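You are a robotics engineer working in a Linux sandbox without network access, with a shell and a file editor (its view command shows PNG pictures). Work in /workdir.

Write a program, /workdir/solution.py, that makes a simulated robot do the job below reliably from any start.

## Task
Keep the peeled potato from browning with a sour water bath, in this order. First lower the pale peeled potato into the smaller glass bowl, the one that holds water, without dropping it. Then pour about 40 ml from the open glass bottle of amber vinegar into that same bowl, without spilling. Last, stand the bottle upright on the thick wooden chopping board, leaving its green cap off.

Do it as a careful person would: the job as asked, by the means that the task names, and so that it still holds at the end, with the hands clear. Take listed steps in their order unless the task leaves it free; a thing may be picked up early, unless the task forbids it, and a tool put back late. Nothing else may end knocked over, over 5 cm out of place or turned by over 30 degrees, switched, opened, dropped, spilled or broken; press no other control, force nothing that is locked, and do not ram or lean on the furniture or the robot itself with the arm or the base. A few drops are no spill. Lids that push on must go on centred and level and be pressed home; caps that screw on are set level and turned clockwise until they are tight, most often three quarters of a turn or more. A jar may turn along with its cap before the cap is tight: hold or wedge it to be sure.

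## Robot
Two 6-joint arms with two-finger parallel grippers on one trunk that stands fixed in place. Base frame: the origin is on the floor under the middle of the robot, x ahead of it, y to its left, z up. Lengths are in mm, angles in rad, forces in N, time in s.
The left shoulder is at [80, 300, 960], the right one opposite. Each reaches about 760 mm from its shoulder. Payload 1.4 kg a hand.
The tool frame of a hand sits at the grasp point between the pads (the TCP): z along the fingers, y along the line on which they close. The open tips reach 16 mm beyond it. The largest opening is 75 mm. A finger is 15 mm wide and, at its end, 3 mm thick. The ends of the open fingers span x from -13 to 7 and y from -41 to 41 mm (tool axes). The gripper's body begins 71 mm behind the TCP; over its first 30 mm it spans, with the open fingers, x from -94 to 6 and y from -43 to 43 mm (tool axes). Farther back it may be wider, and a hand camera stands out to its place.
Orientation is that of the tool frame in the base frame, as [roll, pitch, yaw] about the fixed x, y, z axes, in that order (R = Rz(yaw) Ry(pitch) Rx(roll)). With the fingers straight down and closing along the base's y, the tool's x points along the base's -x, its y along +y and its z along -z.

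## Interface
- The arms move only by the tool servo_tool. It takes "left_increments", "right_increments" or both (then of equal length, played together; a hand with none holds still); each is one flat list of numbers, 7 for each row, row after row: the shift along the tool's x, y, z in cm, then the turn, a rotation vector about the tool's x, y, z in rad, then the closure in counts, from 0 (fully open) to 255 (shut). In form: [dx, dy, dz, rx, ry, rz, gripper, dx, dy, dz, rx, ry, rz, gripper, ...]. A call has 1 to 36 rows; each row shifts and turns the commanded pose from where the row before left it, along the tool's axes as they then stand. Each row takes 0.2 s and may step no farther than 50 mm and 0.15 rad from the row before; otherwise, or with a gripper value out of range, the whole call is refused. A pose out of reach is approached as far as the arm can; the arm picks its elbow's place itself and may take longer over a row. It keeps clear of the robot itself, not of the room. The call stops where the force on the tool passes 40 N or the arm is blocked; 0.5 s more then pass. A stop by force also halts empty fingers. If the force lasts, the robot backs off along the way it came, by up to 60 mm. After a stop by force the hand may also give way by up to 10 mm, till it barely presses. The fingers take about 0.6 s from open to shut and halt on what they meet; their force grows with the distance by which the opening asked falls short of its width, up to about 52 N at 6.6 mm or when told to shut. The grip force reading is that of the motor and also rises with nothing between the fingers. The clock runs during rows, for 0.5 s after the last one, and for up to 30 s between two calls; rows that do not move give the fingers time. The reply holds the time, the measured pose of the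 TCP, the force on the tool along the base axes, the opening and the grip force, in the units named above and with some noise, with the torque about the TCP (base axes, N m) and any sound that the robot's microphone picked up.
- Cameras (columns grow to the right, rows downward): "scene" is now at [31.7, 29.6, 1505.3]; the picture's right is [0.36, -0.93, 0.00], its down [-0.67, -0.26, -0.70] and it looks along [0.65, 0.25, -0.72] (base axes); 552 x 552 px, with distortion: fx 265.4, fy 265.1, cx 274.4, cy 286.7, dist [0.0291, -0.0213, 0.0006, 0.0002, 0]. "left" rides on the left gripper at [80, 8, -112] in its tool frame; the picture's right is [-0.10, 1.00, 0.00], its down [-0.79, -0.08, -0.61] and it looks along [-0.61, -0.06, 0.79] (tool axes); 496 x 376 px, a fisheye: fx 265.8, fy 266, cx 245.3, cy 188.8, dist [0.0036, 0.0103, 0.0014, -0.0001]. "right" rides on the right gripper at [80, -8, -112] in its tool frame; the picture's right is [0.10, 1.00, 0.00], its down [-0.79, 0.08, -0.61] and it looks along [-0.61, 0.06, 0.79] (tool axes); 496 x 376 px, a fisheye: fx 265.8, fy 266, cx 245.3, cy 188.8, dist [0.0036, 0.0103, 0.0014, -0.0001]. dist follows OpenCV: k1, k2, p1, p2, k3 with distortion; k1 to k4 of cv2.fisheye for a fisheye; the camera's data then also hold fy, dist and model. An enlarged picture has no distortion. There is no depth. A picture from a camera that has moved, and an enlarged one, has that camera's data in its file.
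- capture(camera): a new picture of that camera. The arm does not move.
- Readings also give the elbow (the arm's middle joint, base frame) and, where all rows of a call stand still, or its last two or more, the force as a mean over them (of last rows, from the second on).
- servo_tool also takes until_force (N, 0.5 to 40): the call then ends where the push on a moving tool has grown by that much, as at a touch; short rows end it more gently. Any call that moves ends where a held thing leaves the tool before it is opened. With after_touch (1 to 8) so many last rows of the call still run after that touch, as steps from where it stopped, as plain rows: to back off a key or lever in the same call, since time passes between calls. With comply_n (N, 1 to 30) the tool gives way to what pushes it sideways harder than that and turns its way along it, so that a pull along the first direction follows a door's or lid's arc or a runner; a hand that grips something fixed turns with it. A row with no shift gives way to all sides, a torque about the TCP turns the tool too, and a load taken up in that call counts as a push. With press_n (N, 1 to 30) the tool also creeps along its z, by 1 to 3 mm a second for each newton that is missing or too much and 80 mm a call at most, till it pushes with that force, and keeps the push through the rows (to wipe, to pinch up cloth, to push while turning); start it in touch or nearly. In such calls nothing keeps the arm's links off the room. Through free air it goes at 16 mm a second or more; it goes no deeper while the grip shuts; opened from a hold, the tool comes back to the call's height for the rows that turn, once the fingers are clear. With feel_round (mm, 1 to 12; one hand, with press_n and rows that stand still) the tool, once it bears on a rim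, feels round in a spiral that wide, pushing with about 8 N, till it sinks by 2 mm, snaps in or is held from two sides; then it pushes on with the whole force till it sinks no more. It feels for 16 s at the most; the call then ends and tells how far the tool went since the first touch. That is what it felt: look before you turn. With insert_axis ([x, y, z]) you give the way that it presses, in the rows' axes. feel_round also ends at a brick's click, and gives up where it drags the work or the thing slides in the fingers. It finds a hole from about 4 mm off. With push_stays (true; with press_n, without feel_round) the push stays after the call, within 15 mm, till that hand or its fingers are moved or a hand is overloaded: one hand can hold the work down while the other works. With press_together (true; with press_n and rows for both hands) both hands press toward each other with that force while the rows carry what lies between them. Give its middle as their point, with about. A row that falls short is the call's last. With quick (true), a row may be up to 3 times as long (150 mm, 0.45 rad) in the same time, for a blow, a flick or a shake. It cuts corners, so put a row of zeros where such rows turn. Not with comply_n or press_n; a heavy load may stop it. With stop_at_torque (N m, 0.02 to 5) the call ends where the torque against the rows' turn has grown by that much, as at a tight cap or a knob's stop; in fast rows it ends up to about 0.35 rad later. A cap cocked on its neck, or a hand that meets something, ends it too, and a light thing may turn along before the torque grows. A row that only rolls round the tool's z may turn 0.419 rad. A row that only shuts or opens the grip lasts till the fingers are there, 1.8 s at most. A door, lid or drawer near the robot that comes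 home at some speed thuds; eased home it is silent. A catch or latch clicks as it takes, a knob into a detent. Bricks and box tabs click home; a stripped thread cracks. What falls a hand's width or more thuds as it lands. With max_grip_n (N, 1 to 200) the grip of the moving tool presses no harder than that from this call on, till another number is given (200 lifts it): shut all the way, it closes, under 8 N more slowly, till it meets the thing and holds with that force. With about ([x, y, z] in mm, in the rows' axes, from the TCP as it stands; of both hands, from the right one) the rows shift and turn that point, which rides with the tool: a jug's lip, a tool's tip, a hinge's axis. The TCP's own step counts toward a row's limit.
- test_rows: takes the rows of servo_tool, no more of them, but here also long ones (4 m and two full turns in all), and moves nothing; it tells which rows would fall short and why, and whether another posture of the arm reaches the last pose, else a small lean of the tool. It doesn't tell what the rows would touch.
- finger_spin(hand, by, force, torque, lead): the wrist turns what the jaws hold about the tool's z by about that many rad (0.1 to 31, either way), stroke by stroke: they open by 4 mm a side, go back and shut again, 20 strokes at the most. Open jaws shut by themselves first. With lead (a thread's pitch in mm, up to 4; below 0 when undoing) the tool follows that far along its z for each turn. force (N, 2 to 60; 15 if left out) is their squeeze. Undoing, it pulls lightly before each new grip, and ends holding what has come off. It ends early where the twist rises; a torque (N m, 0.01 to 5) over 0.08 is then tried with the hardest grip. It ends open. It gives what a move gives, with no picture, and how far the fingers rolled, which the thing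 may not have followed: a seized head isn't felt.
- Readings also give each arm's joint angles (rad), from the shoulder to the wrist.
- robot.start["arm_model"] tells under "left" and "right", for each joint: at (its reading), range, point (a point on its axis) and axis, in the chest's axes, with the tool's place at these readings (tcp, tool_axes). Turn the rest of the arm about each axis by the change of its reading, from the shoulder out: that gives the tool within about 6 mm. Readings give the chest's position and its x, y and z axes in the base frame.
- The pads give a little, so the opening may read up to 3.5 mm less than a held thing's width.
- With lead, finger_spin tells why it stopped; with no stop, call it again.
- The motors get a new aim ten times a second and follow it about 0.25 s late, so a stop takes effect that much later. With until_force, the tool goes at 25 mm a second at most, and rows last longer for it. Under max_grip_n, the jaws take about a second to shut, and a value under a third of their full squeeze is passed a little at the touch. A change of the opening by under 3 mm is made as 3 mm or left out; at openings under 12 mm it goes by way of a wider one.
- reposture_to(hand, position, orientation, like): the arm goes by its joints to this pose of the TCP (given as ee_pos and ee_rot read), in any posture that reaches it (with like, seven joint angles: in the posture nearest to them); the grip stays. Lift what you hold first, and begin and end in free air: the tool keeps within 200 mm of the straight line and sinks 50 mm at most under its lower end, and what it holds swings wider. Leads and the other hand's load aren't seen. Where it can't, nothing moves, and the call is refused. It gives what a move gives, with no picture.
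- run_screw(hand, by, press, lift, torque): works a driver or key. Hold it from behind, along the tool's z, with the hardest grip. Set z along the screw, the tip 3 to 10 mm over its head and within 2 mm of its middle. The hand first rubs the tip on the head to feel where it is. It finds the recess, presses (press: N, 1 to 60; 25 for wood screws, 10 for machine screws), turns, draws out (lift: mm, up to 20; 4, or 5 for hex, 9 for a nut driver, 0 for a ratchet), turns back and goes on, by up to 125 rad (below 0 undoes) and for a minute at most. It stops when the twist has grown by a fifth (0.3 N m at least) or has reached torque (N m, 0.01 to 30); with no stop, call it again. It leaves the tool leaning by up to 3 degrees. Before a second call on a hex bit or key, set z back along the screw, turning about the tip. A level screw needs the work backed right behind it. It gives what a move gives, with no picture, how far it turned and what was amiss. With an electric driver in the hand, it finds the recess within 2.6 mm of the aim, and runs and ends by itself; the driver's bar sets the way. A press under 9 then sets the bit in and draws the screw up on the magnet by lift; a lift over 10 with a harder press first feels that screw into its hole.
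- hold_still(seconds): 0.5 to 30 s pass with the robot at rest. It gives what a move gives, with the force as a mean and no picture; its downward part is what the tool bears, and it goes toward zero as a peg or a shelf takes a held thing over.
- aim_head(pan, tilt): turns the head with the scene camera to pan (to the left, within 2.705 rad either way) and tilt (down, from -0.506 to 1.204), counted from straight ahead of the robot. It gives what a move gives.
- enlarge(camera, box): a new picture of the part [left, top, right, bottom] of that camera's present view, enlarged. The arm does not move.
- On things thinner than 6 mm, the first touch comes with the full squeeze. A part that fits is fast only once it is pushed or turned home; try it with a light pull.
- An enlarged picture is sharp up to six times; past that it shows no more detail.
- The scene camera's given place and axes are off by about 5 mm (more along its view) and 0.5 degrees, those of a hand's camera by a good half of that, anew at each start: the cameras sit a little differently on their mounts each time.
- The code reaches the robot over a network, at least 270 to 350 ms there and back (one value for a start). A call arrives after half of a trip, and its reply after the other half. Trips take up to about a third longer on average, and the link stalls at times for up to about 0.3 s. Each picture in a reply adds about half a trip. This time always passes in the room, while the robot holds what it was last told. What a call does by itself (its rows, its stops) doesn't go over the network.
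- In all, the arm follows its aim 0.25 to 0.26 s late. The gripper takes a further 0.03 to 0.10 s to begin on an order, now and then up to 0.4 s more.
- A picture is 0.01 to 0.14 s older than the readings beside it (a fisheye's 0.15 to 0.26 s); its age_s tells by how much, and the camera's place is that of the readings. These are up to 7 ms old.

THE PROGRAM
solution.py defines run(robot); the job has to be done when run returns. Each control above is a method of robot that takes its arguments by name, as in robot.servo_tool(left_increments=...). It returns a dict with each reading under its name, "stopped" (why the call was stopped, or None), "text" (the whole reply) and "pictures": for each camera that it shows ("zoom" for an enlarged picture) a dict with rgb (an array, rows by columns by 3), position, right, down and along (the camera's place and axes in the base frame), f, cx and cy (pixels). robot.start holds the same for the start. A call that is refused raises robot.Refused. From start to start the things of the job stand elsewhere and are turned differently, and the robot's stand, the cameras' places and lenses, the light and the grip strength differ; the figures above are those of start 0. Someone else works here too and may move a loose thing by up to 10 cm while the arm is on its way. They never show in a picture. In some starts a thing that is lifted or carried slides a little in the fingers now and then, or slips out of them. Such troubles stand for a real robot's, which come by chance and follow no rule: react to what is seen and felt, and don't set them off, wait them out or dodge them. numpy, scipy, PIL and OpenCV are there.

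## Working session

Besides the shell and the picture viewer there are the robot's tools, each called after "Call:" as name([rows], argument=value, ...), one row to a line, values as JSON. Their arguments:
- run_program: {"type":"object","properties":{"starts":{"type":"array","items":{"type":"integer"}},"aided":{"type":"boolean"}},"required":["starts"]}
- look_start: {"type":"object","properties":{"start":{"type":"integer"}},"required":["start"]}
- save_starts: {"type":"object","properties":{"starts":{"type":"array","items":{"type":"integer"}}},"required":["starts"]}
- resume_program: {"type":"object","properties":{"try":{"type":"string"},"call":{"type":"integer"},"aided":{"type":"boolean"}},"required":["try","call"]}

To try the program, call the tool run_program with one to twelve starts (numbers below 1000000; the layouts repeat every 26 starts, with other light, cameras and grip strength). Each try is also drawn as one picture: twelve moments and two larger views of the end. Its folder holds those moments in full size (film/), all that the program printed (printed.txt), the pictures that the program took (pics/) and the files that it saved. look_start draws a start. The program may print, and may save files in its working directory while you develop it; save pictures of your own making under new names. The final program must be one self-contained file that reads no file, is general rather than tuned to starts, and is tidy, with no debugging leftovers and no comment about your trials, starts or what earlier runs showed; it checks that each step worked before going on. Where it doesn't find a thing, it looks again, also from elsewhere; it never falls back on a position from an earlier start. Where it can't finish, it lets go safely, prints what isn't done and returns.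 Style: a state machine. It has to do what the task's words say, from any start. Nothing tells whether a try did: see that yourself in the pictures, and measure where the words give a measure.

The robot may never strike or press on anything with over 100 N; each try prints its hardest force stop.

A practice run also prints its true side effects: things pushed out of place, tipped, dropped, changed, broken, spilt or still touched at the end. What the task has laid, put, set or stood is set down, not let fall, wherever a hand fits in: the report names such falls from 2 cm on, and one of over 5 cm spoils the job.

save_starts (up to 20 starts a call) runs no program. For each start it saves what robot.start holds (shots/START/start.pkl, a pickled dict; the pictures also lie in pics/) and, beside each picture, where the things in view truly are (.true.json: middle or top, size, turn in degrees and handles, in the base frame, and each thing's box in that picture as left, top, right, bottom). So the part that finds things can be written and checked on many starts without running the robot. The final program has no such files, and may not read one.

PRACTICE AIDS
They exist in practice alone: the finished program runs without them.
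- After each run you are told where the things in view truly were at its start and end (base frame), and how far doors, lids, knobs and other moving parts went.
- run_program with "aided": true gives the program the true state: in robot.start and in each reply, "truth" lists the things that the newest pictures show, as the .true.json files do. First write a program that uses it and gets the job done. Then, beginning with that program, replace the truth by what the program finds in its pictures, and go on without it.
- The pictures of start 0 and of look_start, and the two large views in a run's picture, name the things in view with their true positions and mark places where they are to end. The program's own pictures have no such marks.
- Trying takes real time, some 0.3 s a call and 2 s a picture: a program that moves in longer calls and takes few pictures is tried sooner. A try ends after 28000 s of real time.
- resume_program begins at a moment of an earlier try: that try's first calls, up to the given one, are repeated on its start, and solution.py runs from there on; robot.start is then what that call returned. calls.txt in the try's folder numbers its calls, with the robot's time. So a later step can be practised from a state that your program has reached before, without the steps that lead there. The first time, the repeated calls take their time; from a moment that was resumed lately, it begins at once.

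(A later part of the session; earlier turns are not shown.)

View /workdir/dbg/m0.png

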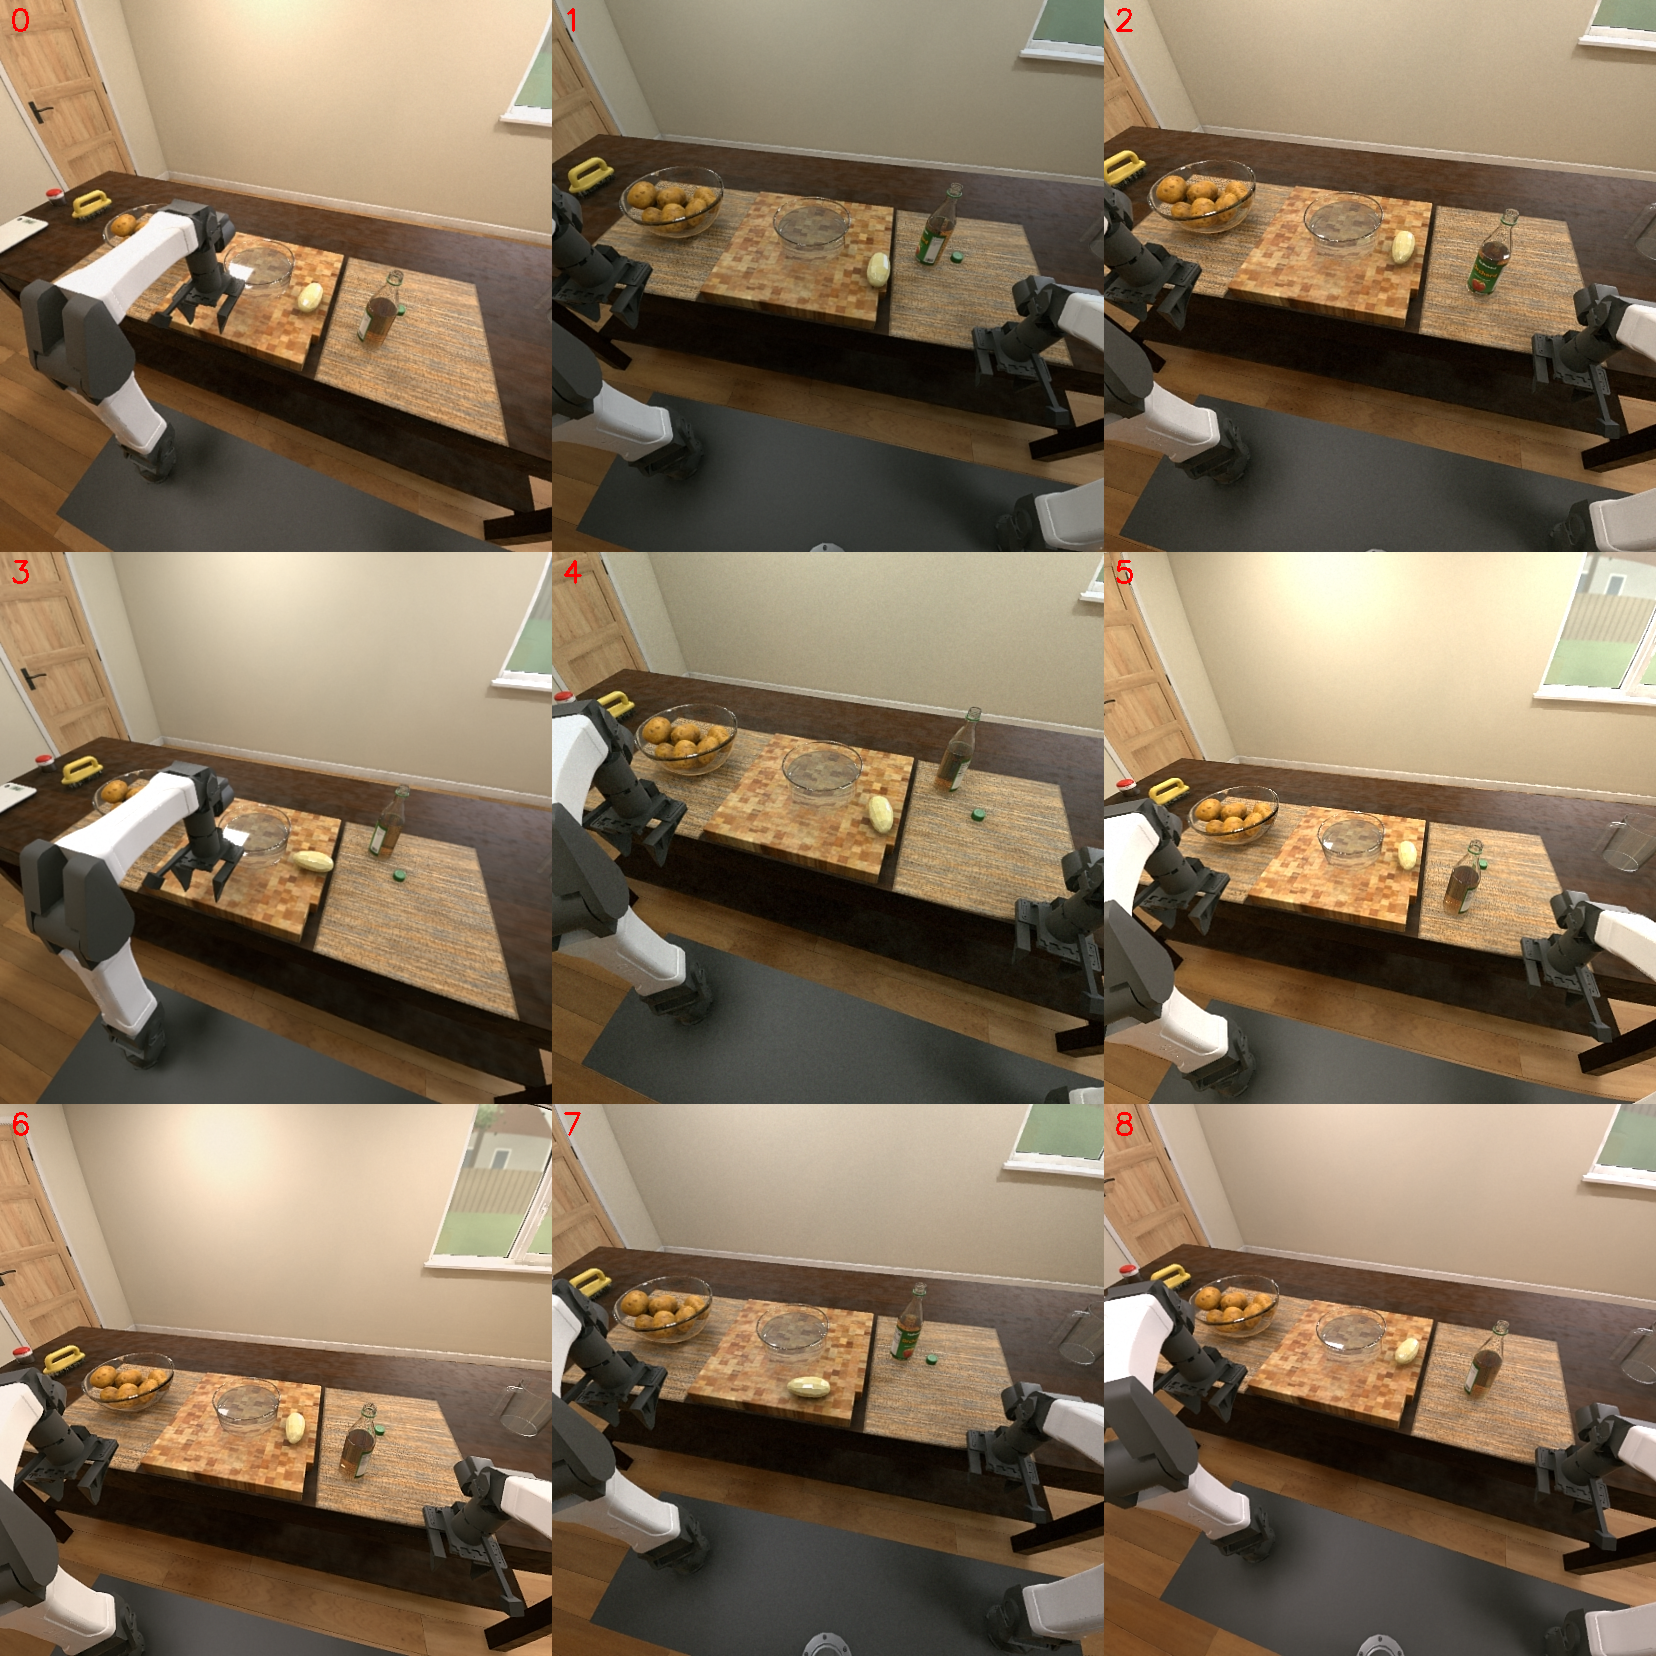

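Call:
look_start(start=4)

```text
time_s: 0.0
left_ee_pos: [238.0, 460.9, 1034.2]
left_ee_rot: [-3.14, 0.004, -3.14]
left_contact_force: [-0.8, 0.1, 0.0]
left_moment: [-0.01, 0.01, 0.0]
left_gripper_width: 74.9
left_finger_force: 0.0
left_joint angles: [-0.628, 0.024, 0.0, 1.585, 1.529, 1.567, -0.627]
left_elbow: [81.2, 315.9, 1223.8]
right_ee_pos: [310.5, -300.4, 891.4]
right_ee_rot: [3.133, 0.028, 3.14]
right_contact_force: [-0.3, -0.2, 0.4]
right_moment: [0.04, -0.01, 0.02]
right_gripper_width: 74.9
right_finger_force: 0.1
right_joint angles: [-0.007, 0.122, 0.0, 2.053, 0.941, 1.562, -0.005]
right_elbow: [112.1, -300.2, 1221.9]
chest position: [0.1, 0.1, 960.1]
chest axes: [[1.0, 0.0, 0.0], [0.0, 1.0, 0.0], [0.0, 0.0, 1.0]]
head pan, tilt: [0.311, 0.894]
pictures: runs/003_start4/pics/000_scene.png, runs/003_start4/pics/000_right.png, runs/003_start4/pics/000_left.png
```

```bash
cd /workdir; cat > kin.py <<'E'
import numpy as np, pickle
from scipy.spatial.transform import Rotation as Rot
def rotv(v):
    v=np.asarray(v,float); a=np.linalg.norm(v)
    if a<1e-12: return np.eye(3)
    k=v/a; K=np.array([[0,-k[2],k[1]],[k[2],0,-k[0]],[-k[1],k[0],0]])
    return np.eye(3)+np.sin(a)*K+(1-np.cos(a))*K@K
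def logr(R): return Rot.from_matrix(R).as_rotvec()
class Kin:
    def __init__(s,start,side):
        m=start['arm_model'][side]; ch=np.array(start['chest position'])
        s.idx=[i for i in range(7) if np.linalg.norm(m['axis'][i])>.5]
        s.at=np.array(m['at'])[s.idx]; s.ax=np.array(m['axis'])[s.idx]; s.ax/=np.linalg.norm(s.ax,axis=1)[:,None]
        s.pt=np.array(m['point'])[s.idx]+ch; s.rg=np.array(m['range'])[s.idx]
        s.tcp=np.array(m['tcp'])+ch; s.R0=Rot.from_matrix(np.array(m['tool_axes']).T).as_matrix()
    def fk(s,q,full=False):
        R=np.eye(3); t=np.zeros(3); A=[];P=[]
        for i in range(6):
            A.append(R@s.ax[i]); P.append(R@s.pt[i]+t)
            Ri=rotv(s.ax[i]*(q[i]-s.at[i])); t=t+R@(s.pt[i]-Ri@s.pt[i]); R=R@Ri
        p=R@s.tcp+t; Rt=R@s.R0
        return (p,Rt,np.array(A),np.array(P)) if full else (p,Rt)
    def ik(s,p,R,q0=None,it=60):
        q=(s.at if q0 is None else q0).copy()
        for _ in range(it):
            pp,RR,A,P=s.fk(q,True)
            e=np.r_[p-pp,200*logr(R@RR.T)]
            if np.linalg.norm(e)<.05: break
            J=np.vstack([np.cross(A,pp-P).T,200*A.T])
            dq=np.linalg.solve(J.T@J+25*np.eye(6),J.T@e)
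            dq*=min(1,.4/np.abs(dq).max())
            q=np.clip(q+dq,s.rg[:,0],s.rg[:,1])
        return q,np.linalg.norm(e)
def hand(az,tilt,roll=0):
    """tilt from straight down toward azimuth az; roll about tool z"""
    D=np.diag([-1.,1,-1])
    return rotv([0,0,az])@rotv([0,-tilt,0])@D@rotv([0,0,roll])
if __name__=='__main__':
    d=pickle.load(open('shots/0/start.pkl','rb'))
    K=Kin(d,'left'); np.set_printoptions(precision=2,suppress=True)
    print(hand(0,.5))
    for z in (985,1030,1080,1130):
      for roll in (0,np.pi/2):
        out=[]
        for r in (350,400,450,500,530,560,590,620,650,690):
            for t in range(0,100,3):
                q,e=K.ik(np.array([80+r,300,z]),hand(0,np.radians(t),roll))
                if e<1 and q[2]>0.45: out.append((r,t));break
            else: out.append((r,None))
        print(z,round(roll,1),out)
    for e in np.arange(0,1.6,.15):
        q=K.at.copy(); q[2]=e; P=K.fk(q,True)[3]; print(round(e,2),np.linalg.norm(P[3]-P[1]))
E
python3 kin.py
```

```text
[[-0.88  0.    0.48]
 [ 0.    1.    0.  ]
 [-0.48  0.   -0.88]]
985 0 [(350, 0), (400, 6), (450, 15), (500, 27), (530, 33), (560, 39), (590, 45), (620, 51), (650, 57), (690, 69)]
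985 1.6 [(350, 0), (400, 0), (450, 6), (500, 15), (530, 21), (560, 27), (590, 36), (620, 42), (650, 48), (690, 60)]
1030 0 [(350, 9), (400, 15), (450, 21), (500, 33), (530, 39), (560, 45), (590, 51), (620, 57), (650, 63), (690, 72)]
1030 1.6 [(350, 3), (400, 9), (450, 15), (500, 21), (530, 27), (560, 33), (590, 39), (620, 45), (650, 54), (690, 63)]
1080 0 [(350, 18), (400, 24), (450, 30), (500, 39), (530, 45), (560, 51), (590, 57), (620, 63), (650, 69), (690, 78)]
1080 1.6 [(350, 12), (400, 18), (450, 21), (500, 30), (530, 36), (560, 39), (590, 45), (620, 51), (650, 60), (690, 69)]
1130 0 [(350, 27), (400, 33), (450, 39), (500, 48), (530, 54), (560, 57), (590, 63), (620, 69), (650, 75), (690, 87)]
1130 1.6 [(350, 21), (400, 24), (450, 30), (500, 36), (530, 42), (560, 48), (590, 54), (620, 60), (650, 66), (690, 78)]
0.0 512.5295577091459
0.15 515.7146299690885
0.3 516.001694909332
0.45 513.3891359880944
0.6 507.8916654571825
0.75 499.5402431362003
0.9 488.3819056820381
1.05 474.4795077597547
1.2 457.9113773713317
1.35 438.7708886319576
1.5 417.16595666235173
```

```bash
cd /workdir; cat > solution.py <<'E'
import numpy as np, pickle
def proj(pic,P):
    d=np.asarray(P,float)-pic['position']
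    x,y,z=d@pic['right'],d@pic['down'],d@pic['along']
    return pic['cx']+pic['f']*x/z, pic['cy']+pic['f']*y/z
def run(robot):
    s=robot.start
    print(s.keys()); print(s.get('truth'))
    pic=s['pictures']['scene']
    T={t['name']:t for t in s['truth']} if isinstance(s['truth'],list) else None
    out=[]
    for n,h in (('vinegar bottle',50),('glass water bowl',50),('chopping board',120)):
        u,v=proj(pic,T[n]['centre'])
        r=robot.enlarge(camera='scene',box=[int(u-h),int(v-h),int(u+h),int(v+h)])
        print(r['text']); print({k:(v if k!='rgb' else v.shape) for k,v in r['pictures']['zoom'].items()})
        out.append(r)
    u,v=proj(pic,np.array(s['right_ee_pos'])+[0,0,80])
    r=robot.enlarge(camera='scene',box=[int(u-80),int(v-80),min(552,int(u+80)),int(v+80)])
    r=robot.servo_tool(right_increments=[0,0,-3,0,0,0,0]*4)
    print(r['text'], r.keys(), r['pictures'].keys() if 'pictures' in r else None)
    r=robot.servo_tool(right_increments=[0,0,0,0,0,0,0]*2)
    print(r['text'])
    r=robot.servo_tool(right_increments=[0,0,0,0,0,0,0]*2)
    print(r['text'])
    r=robot.hold_still(seconds=1)
    print(r['text'])
    r=robot.test_rows(right_increments=[-10,0,0,0,0,0,0]*4)
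    print(r)
    r=robot.aim_head(pan=0,tilt=0.9)
    print(r['text'], r['pictures'].keys())
    r=robot.capture(camera='right')
    print(r['text'], r['pictures'].keys())
E
```

```text
(no output)
```

Call:
run_program(starts=[2], aided=true)

```text
start 2: the program ran to its end; ended at 11 s after 11 calls; force stops 0; side effects: none; picture: runs/004_start2/film.png
truly, at the start (base frame, mm): peeled potato middle [572.0, 62.0, 983.0], turned 0.0 degrees; glass water bowl middle [590.0, 218.0, 1003.0], turned 90.0 degrees; vinegar bottle middle [526.0, -140.0, 1038.0], turned -116.0 degrees; chopping board middle [590.0, 228.0, 940.0], turned 90.0 degrees; woven placemat middle [609.0, -202.0, 921.0], its own corners [[849.0, -398.0, 921.0], [849.0, -7.0, 921.0], [369.0, -8.0, 921.0], [372.0, -396.0, 921.0]], 100% lying open; lid middle [650.0, -180.0, 929.0], turned 90.0 degrees; potato middle [575.0, 607.0, 997.0], turned 33.0 degrees; potato middle [602.0, 555.0, 1008.0], turned -175.0 degrees; potato middle [577.0, 670.0, 976.0], turned 84.0 degrees; saucepan lid middle [492.0, -652.0, 1035.0], turned -70.0 degrees; saucepan middle [520.0, -730.0, 969.0], turned -70.0 degrees; woven placemat middle [609.0, 664.0, 921.0], its own corners [[849.0, 469.0, 921.0], [849.0, 859.0, 921.0], [369.0, 859.0, 921.0], [369.0, 469.0, 921.0]], 100% lying open; large glass bowl middle [642.0, 634.0, 979.0], turned 90.0 degrees
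truly, at the end (base frame, mm): peeled potato middle [572.0, 62.0, 983.0], turned 0.0 degrees; glass water bowl middle [590.0, 218.0, 1003.0], turned 90.0 degrees; vinegar bottle middle [526.0, -140.0, 1038.0], turned -116.0 degrees; chopping board middle [590.0, 228.0, 940.0], turned 90.0 degrees; woven placemat middle [609.0, -203.0, 921.0], its own corners [[849.0, -398.0, 921.0], [849.0, -7.0, 921.0], [369.0, -8.0, 921.0], [371.0, -396.0, 921.0]], 100% lying open; lid middle [649.0, -180.0, 929.0], turned 90.0 degrees; potato middle [575.0, 607.0, 997.0], turned 33.0 degrees; potato middle [602.0, 555.0, 1008.0], turned -175.0 degrees; saucepan lid middle [492.0, -652.0, 1035.0], turned -70.0 degrees; potato middle [577.0, 670.0, 976.0], turned 84.0 degrees; saucepan middle [520.0, -730.0, 969.0], turned -70.0 degrees; woven placemat middle [609.0, 664.0, 921.0], its own corners [[849.0, 469.0, 921.0], [849.0, 859.0, 921.0], [369.0, 859.0, 921.0], [369.0, 469.0, 921.0]], 100% lying open; large glass bowl middle [642.0, 634.0, 979.0], turned 90.0 degrees
op_z': [920.0, 960.0]}, {'name': 'woven placemat', 'centre': [609.0, -203.0, 921.0], 'corners': [[369.0, -8.0, 921.0], [371.0, -396.0, 921.0], [849.0, -398.0, 921.0], [849.0, -7.0, 921.0]], 'top_z': 921.0, 'own_corners': [[849.0, -398.0, 921.0], [849.0, -7.0, 921.0], [369.0, -8.0, 921.0], [371.0, -396.0, 921.0]], 'lies_open': 1.0}, {'name': 'lid', 'centre': [649.0, -180.0, 929.0], 'size': [32.0, 32.0, 18.0], 'yaw': 90.0, 'tilt': 1, 'foot_top_z': [920.0, 939.0]}, {'name': 'potato', 'centre': [575.0, 607.0, 997.0], 'size': [90.0, 66.0, 58.0], 'yaw': 33.0, 'tilt': 5, 'foot_top_z': [965.0, 1029.0]}, {'name': 'potato', 'centre': [602.0, 555.0, 1008.0], 'size': [82.0, 54.0, 50.0], 'yaw': -175.0, 'tilt': 24, 'foot_top_z':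 [969.0, 1048.0]}, {'name': 'saucepan lid', 'centre': [492.0, -652.0, 1035.0], 'size': [180.0, 180.0, 58.0], 'yaw': -70.0, 'tilt': 0, 'foot_top_z': [1006.0, 1065.0], 'handles': [[492.0, -652.0, 1058.0]]}, {'name': 'potato', 'centre': [577.0, 670.0, 976.0], 'size': [87.0, 58.0, 52.0], 'yaw': 84.0, 'tilt': 31, 'foot_top_z': [926.0, 1025.0]}, {'name': 'saucepan', 'centre': [520.0, -730.0, 969.0], 'size': [344.0, 178.0, 97.0], 'yaw': -70.0, 'tilt': 0, 'foot_top_z': [920.0, 1017.0], 'handles': [[557.0, -833.0, 1005.0]]}, {'name': 'woven placemat', 'centre': [609.0, 664.0, 921.0], 'corners': [[369.0, 859.0, 921.0], [369.0, 469.0, 921.0], [849.0, 469.0, 921.0], [849.0, 859.0, 921.0]], 'top_z': 921.0, 'own_corners': [[849.0, 469.0, 921.0], [849.0, 859.0, 921.0], [369.0, 859.0, 921.0], [369.0, 469.0, 921.0]], 'lies_open': 1.0}, {'name': 'large glass bowl', 'centre': [642.0, 634.0, 979.0], 'size': [276.0, 276.0, 114.0], 'yaw': 90.0, 'tilt': 0, 'foot_top_z': [921.0, 1037.0]}], 'pictures': {}}
time_s: 10.4
left_ee_pos: [234.4, 460.3, 1035.3]
left_ee_rot: [3.14, -0.009, -3.135]
left_contact_force: [-0.1, -0.2, 0.6]
left_moment: [0.0, -0.04, -0.01]
left_gripper_width: 74.9
left_finger_force: 0.1
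left_joint angles: [-0.63, 0.023, 0.0, 1.585, 1.541, 1.576, -0.625]
left_elbow: [80.9, 315.0, 1223.9]
right_ee_pos: [307.5, -300.6, 1004.5]
right_ee_rot: [3.138, -0.006, 3.14]
right_contact_force: [-0.1, -0.4, -1.7]
right_moment: [0.0, -0.07, -0.01]
right_gripper_width: 74.9
right_finger_force: 0.1
right_joint angles: [-0.003, 0.082, 0.0, 1.644, 1.421, 1.567, -0.002]
right_elbow: [102.0, -299.8, 1223.1]
chest position: [0.1, 0.1, 959.8]
chest axes: [[1.0, 0.0, 0.0], [0.0, 1.0, 0.0], [0.0, 0.0, 1.0]]
head pan, tilt: [0.0, 0.902] dict_keys([])
taken dict_keys(['right'])
```

```bash
cd /workdir; ls -R runs/004_start2; cat runs/004_start2/calls.txt | cut -c1-200; cut -c1-900 runs/004_start2/printed.txt | grep -v '^left\|^chest'
```

```text
runs/004_start2:
calls.txt
film
film.png
pics
printed.txt
solution.py

runs/004_start2/film:
00_0s.png
01_0s.png
02_5s.png
03_5s.png
04_5s.png
05_5s.png
06_10s.png
07_10s.png
08_10s.png
09_10s.png
10_11s.png
11_11s.png

runs/004_start2/pics:
000_left.json
000_left.png
000_right.json
000_right.png
000_scene.json
000_scene.png
001_zoom.json
001_zoom.png
002_zoom.json
002_zoom.png
003_zoom.json
003_zoom.png
004_zoom.json
004_zoom.png
013_right.json
013_right.png
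1 0.2 s enlarge
2 0.8 s enlarge
3 1.4 s enlarge
4 2.0 s enlarge
5 3.9 s servo_tool
6 5.2 s servo_tool
7 6.5 s servo_tool
8 8.5 s hold_still
9 8.8 s test_rows
10 10.4 s aim_head
11 10.9 s capture
dict_keys(['stopped', 'text', 'time_s', 'left_ee_pos', 'left_ee_rot', 'left_contact_force', 'left_moment', 'left_gripper_width', 'left_finger_force', 'left_joint angles', 'left_elbow', 'right_ee_pos', 'right_ee_rot', 'right_contact_force', 'right_moment', 'right_gripper_width', 'right_finger_force', 'right_joint angles', 'right_elbow', 'chest position', 'chest axes', 'head pan, tilt', 'truth', 'pictures', 'arm_model'])
[{'name': 'peeled potato', 'centre': [572.0, 62.0, 983.0], 'size': [108.0, 54.0, 47.0], 'yaw': 0.0, 'tilt': 3, 'foot_top_z': [957.0, 1009.0]}, {'name': 'glass water bowl', 'centre': [590.0, 218.0, 1003.0], 'size': [195.0, 195.0, 86.0], 'yaw': 90.0, 'tilt': 0, 'foot_top_z': [960.0, 1046.0]}, {'name': 'vinegar bottle', 'centre': [526.0, -140.0, 1038.0], 'size': [66.0, 66.0, 233.0], 'yaw': -116.0, 'tilt': 0, 'foot_top_z': [922.0, 1155.0]}, {'name': 'chopping board', 'centre': [590.0, 228.0, 940.0], 'size': [440.0, 429.0, 40.0], 'yaw': 90.0, 'tilt': 0, 'foot_top_z': [920.0, 960.0]}, {'name': 'woven placemat', 'centre': [609.0, -202.0, 921.0], 'corners': [[369.0, -8.0, 921.0], [372.0, -396.0, 921.0], [849.0, -398.0, 921.0], [849.0, -7.0, 921.0]], 'top_z': 921.0, 'own_corners': [[849.0, -398.0, 921.0], [849.0, -7.0, 921.0], [369.0, -8.0, 921.0], [372.0, -396.0, 921.0]], 'lies_open': 1.0}, {'na
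5.53 times; it has an f, cx and cy of its own
{'position': array([  30.2,   15.9, 1497.3]), 'right': array([ 0.2054, -0.9787,  0.    ]), 'down': array([-0.7659, -0.1607, -0.6225]), 'along': array([ 0.6093,  0.1278, -0.7826]), 'f': 1638.3, 'cx': -364.4, 'cy': 456.2, 'age_s': 0.024, 'rgb': (552, 552, 3)}
5.53 times; it has an f, cx and cy of its own
{'position': array([  30.2,   15.9, 1497.3]), 'right': array([ 0.2054, -0.9787,  0.    ]), 'down': array([-0.7659, -0.1607, -0.6225]), 'along': array([ 0.6093,  0.1278, -0.7826]), 'f': 1638.3, 'cx': 460.0, 'cy': 611.0, 'age_s': 0.044, 'rgb': (552, 552, 3)}
2.31 times; it has an f, cx and cy of its own
{'position': array([  30.2,   15.9, 1497.3]), 'right': array([ 0.2054, -0.9787,  0.    ]), 'down': array([-0.7659, -0.1607, -0.6225]), 'along': array([ 0.6093,  0.1278, -0.7826]), 'f': 684.2, 'cx': 354.4, 'cy': 376.0, 'age_s': 0.047, 'rgb': (552, 552, 3)}
time_s: 3.9
right_ee_pos: [307.2, -300.6, 1004.0]
right_ee_rot: [3.138, -0.007, 3.14]
right_contact_force: [-1.4, 1.4, -3.4]
right_moment: [0.0, -0.05, -0.03]
right_gripper_width: 74.9
right_finger_force: 0.0
right_joint angles: [-0.003, 0.082, 0.0, 1.646, 1.421, 1.567, -0.002]
right_elbow: [102.0, -299.8, 1223.1]
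right joints allow a turn about the tool's z of: [2.094, -2.094]
head pan, tilt: [0.208, 0.899] dict_keys(['stopped', 'text', 'time_s', 'left_ee_pos', 'left_ee_rot', 'left_contact_force', 'left_moment', 'left_gripper_width', 'left_finger_force', 'left_joint angles', 'left_elbow', 'right_ee_pos', 'right_ee_rot', 'right_contact_force', 'right_moment', 'right_gripper_width', 'right_finger_force', 'right_joint angles', 'right_elbow', "right joints allow a turn about the tool's z of", 'chest position', 'chest axes', 'head pan, tilt', 'truth', 'pictures']) dict_keys([])
time_s: 5.2
right_ee_pos: [307.3, -300.6, 1004.3]
right_ee_rot: [3.138, -0.007, 3.14]
right_contact_force: [-0.8, 0.6, -2.2]
right_mean force: [-0.46, 0.28, -2.1]
right_moment: [0.03, 0.0, -0.04]
right_gripper_width: 74.9
right_finger_force: 0.1
right_joint angles: [-0.003, 0.082, 0.0, 1.646, 1.421, 1.567, -0.002]
right_elbow: [102.0, -299.8, 1223.1]
right joints allow a turn about the tool's z of: [2.094, -2.094]
head pan, tilt: [0.208, 0.899]
time_s: 6.5
right_ee_pos: [307.4, -300.6, 1004.3]
right_ee_rot: [3.138, -0.007, 3.14]
right_contact_force: [-0.5, 0.2, -1.6]
right_mean force: [0.22, 0.14, -1.82]
right_moment: [-0.03, -0.02, -0.02]
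right_gripper_width: 74.9
right_finger_force: 0.1
right_joint angles: [-0.003, 0.082, 0.0, 1.646, 1.421, 1.567, -0.002]
right_elbow: [102.0, -299.8, 1223.1]
right joints allow a turn about the tool's z of: [2.094, -2.094]
head pan, tilt: [0.208, 0.899]
time_s: 8.5
right_ee_pos: [307.4, -300.6, 1004.4]
right_ee_rot: [3.138, -0.007, 3.14]
right_contact_force: [0.2, 0.2, -1.5]
right_mean force: [-0.32, 0.11, -1.86]
right_moment: [0.01, -0.02, -0.02]
right_gripper_width: 74.9
right_finger_force: 0.0
right_joint angles: [-0.003, 0.082, 0.0, 1.644, 1.421, 1.567, -0.002]
right_elbow: [102.0, -299.8, 1223.1]
head pan, tilt: [0.208, 0.899]
{'stopped': None, 'text': 'right hand would fall short: row 2, 3, 4 (row 2: joint 4 at its end (1 is at the shoulder); short by 99.0 mm and 0.0 rad; no clear posture reaches the last pose from here)', 'right hand would fall short': 'row 2, 3, 4 (row 2: joint 4 at its end (1 is at the shoulder); short by 99.0 mm and 0.0 rad; no clear posture reaches the last pose from here)', 'truth': [{'name': 'peeled potato', 'centre': [572.0, 62.0, 983.0], 'size': [108.0, 54.0, 47.0], 'yaw': 0.0, 'tilt': 3, 'foot_top_z': [957.0, 1009.0]}, {'name': 'glass water bowl', 'centre': [590.0, 218.0, 1003.0], 'size': [195.0, 195.0, 86.0], 'yaw': 90.0, 'tilt': 0, 'foot_top_z': [960.0, 1046.0]}, {'name': 'vinegar bottle', 'centre': [526.0, -140.0, 1038.0], 'size': [66.0, 66.0, 233.0], 'yaw': -116.0, 'tilt': 0, 'foot_top_z': [922.0, 1155.0]}, {'name': 'chopping board', 'centre': [590.0, 228.0, 940.0], 'size': [440
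time_s: 10.4
right_ee_pos: [307.5, -300.6, 1004.5]
right_ee_rot: [3.138, -0.006, 3.14]
right_contact_force: [-0.1, -0.4, -1.7]
right_moment: [0.0, -0.07, -0.01]
right_gripper_width: 74.9
right_finger_force: 0.1
right_joint angles: [-0.003, 0.082, 0.0, 1.644, 1.421, 1.567, -0.002]
right_elbow: [102.0, -299.8, 1223.1]
head pan, tilt: [0.0, 0.902] dict_keys([])
taken dict_keys(['right'])
```

View /workdir/runs/004_start2/film.png

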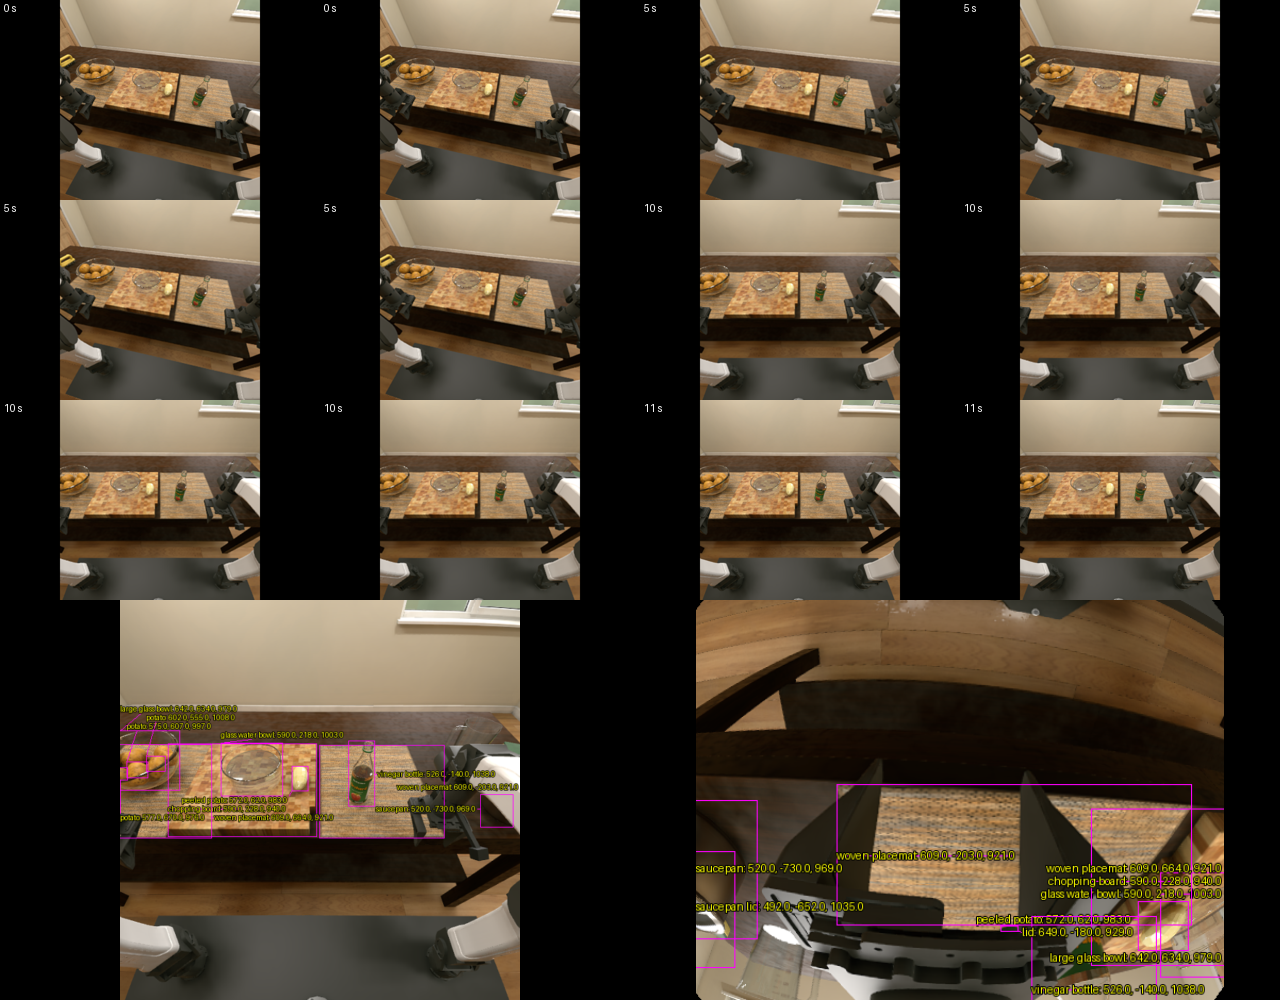

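```bash
cd /workdir; cat > mont.py <<'E'
import sys, cv2, numpy as np, glob, os
def mont(files,out,cols=3,scale=1.0,label=True):
    ims=[]
    for f in files:
        im=cv2.imread(f) if isinstance(f,str) else f
        if scale!=1: im=cv2.resize(im,None,fx=scale,fy=scale,interpolation=cv2.INTER_AREA if scale<1 else cv2.INTER_CUBIC)
        if label and isinstance(f,str): cv2.putText(im,os.path.basename(f)[:-4],(5,16),0,.5,(0,255,255),1)
        ims.append(im)
    H=max(i.shape[0] for i in ims); W=max(i.shape[1] for i in ims)
    rows=(len(ims)+cols-1)//cols
    M=np.zeros((H*rows,W*cols,3),np.uint8)
    for k,i in enumerate(ims): M[k//cols*H:k//cols*H+i.shape[0],k%cols*W:k%cols*W+i.shape[1]]=i
    cv2.imwrite(out,M)
if __name__=='__main__':
    mont(sys.argv[4:],sys.argv[1],int(sys.argv[2]),float(sys.argv[3]))
E
python3 mont.py dbg/a.png 2 1.2 runs/004_start2/pics/00[1-4]_zoom.png
```

```text
(no output)
```

View /workdir/dbg/a.png

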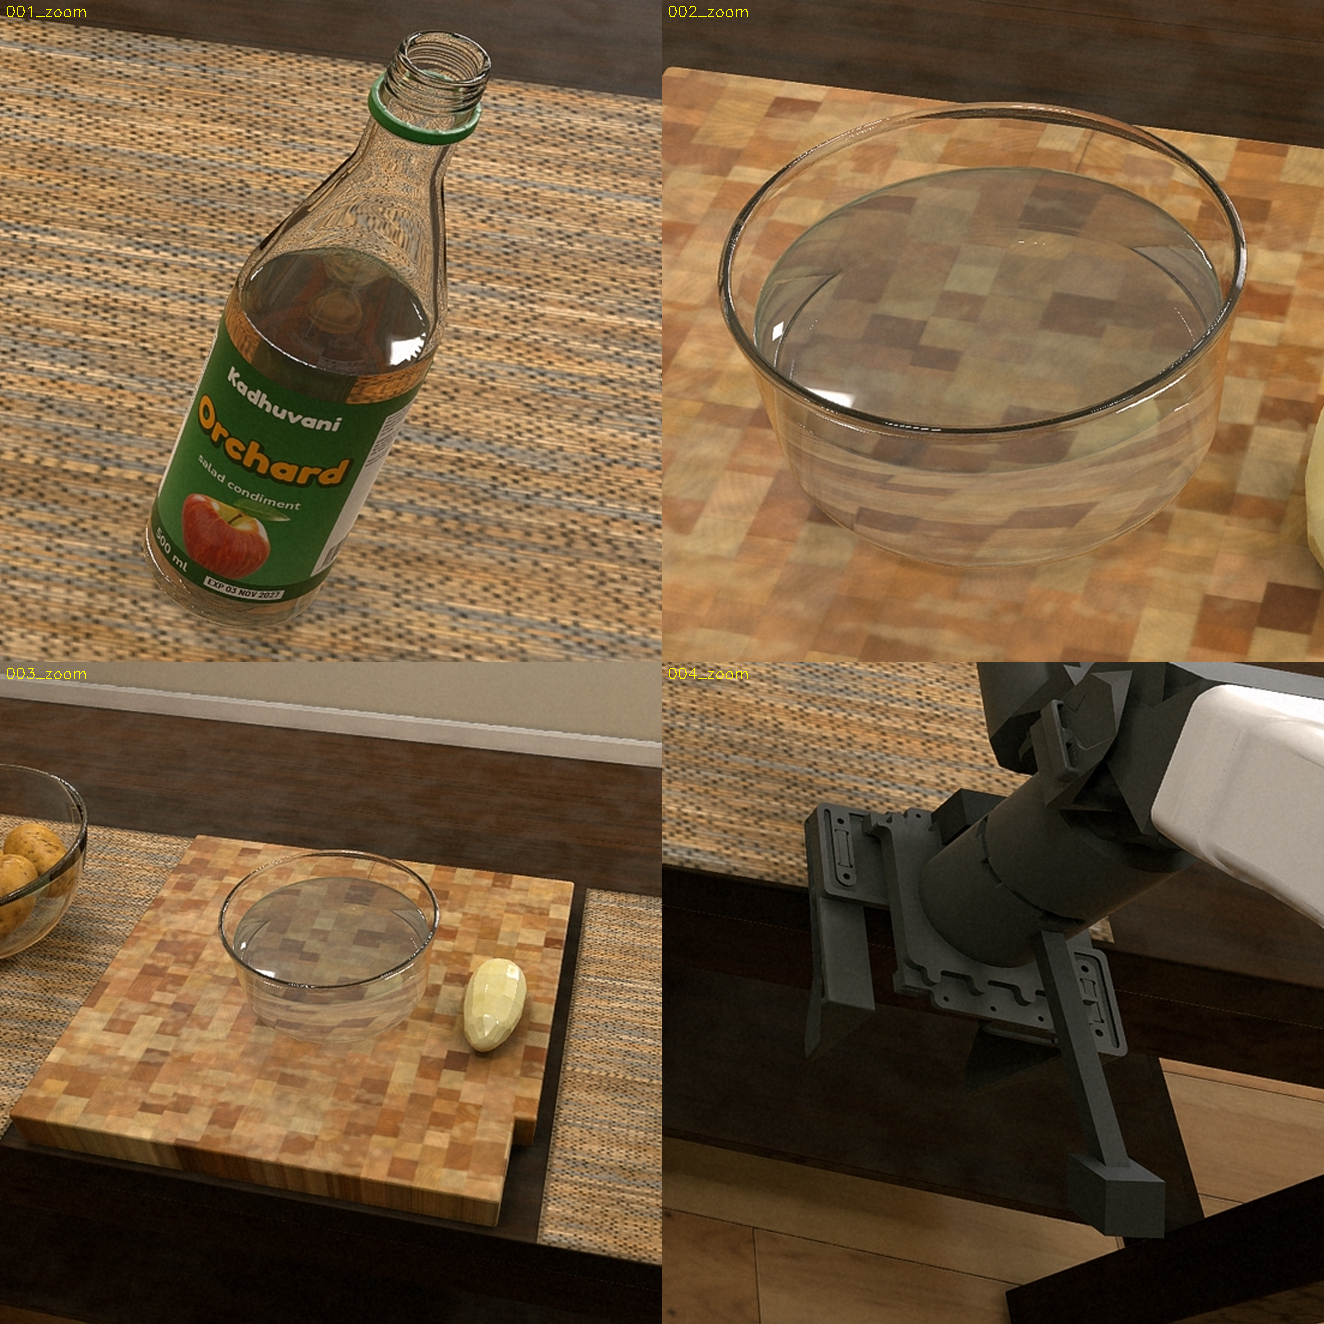

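```bash
cd /workdir; cat > solution.py <<'E'
import numpy as np, pickle
from scipy.spatial.transform import Rotation as Rot
def proj(pic,P):
    d=np.asarray(P,float)-pic['position']
    x,y,z=d@pic['right'],d@pic['down'],d@pic['along']
    return pic['cx']+pic['f']*x/z, pic['cy']+pic['f']*y/z
def pose(r,s): return np.array(r[s+'_ee_pos']),Rot.from_euler('xyz',r[s+'_ee_rot']).as_matrix()
def rows(p0,R0,p1,R1,g=0,step=30,rs=.1):
    w=Rot.from_matrix(R0.T@R1).as_rotvec()
    n=int(max(1,np.ceil(np.linalg.norm(p1-p0)/step),np.ceil(np.linalg.norm(w)/rs)))
    out=[];R=R0
    for i in range(n):
        out+=list(R.T@(p1-p0)/n/10)+list(w/n)+[g]
        R=R@Rot.from_rotvec(w/n).as_matrix()
    return [float(v) for v in out]
def run(robot):
    s=robot.start
    T={t['name']:t for t in s['truth']}
    D=np.diag([-1.,1,-1])
    r=s
    for side,sg in (('left',1),('right',-1)):
        p,R=pose(r,side)
        if p[2]<1000:
            r=robot.servo_tool(**{side+'_increments':rows(p,R,np.r_[p[:2]-[30,0],1030],D)}); p,R=pose(r,side)
        if abs(p[1])<400:
            r=robot.servo_tool(**{side+'_increments':rows(p,R,np.array([235,sg*460,1035.]),D)})
    r=robot.aim_head(pan=0.1,tilt=0.75)
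    out={'start':s}
    r=robot.capture(camera='scene'); out['scene']=r; pic=r['pictures']['scene']
    for key,P,h in (('bottle',T['vinegar bottle']['centre'],50),('bowl',T['glass water bowl']['centre'],50),('board',[560,220,960],125),('mat',[580,-100,1000],110)):
        u,v=proj(pic,P)
        out[key]=robot.enlarge(camera='scene',box=[int(u-h),int(v-h),int(u+h),int(v+h)])
    pickle.dump(out,open('data.pkl','wb'))
    for i in range(8):
        r=robot.servo_tool(right_increments=[0,0,0.1,0,0,0,0]); print(r['right_ee_pos'],r['right_ee_rot'],r['right_contact_force'])
    for i in range(8):
        r=robot.servo_tool(right_increments=[0,0,0,0,0,0.005,0]); print(r['right_ee_pos'],r['right_ee_rot'],r['right_joint angles'])
E
```

```text
(no output)
```

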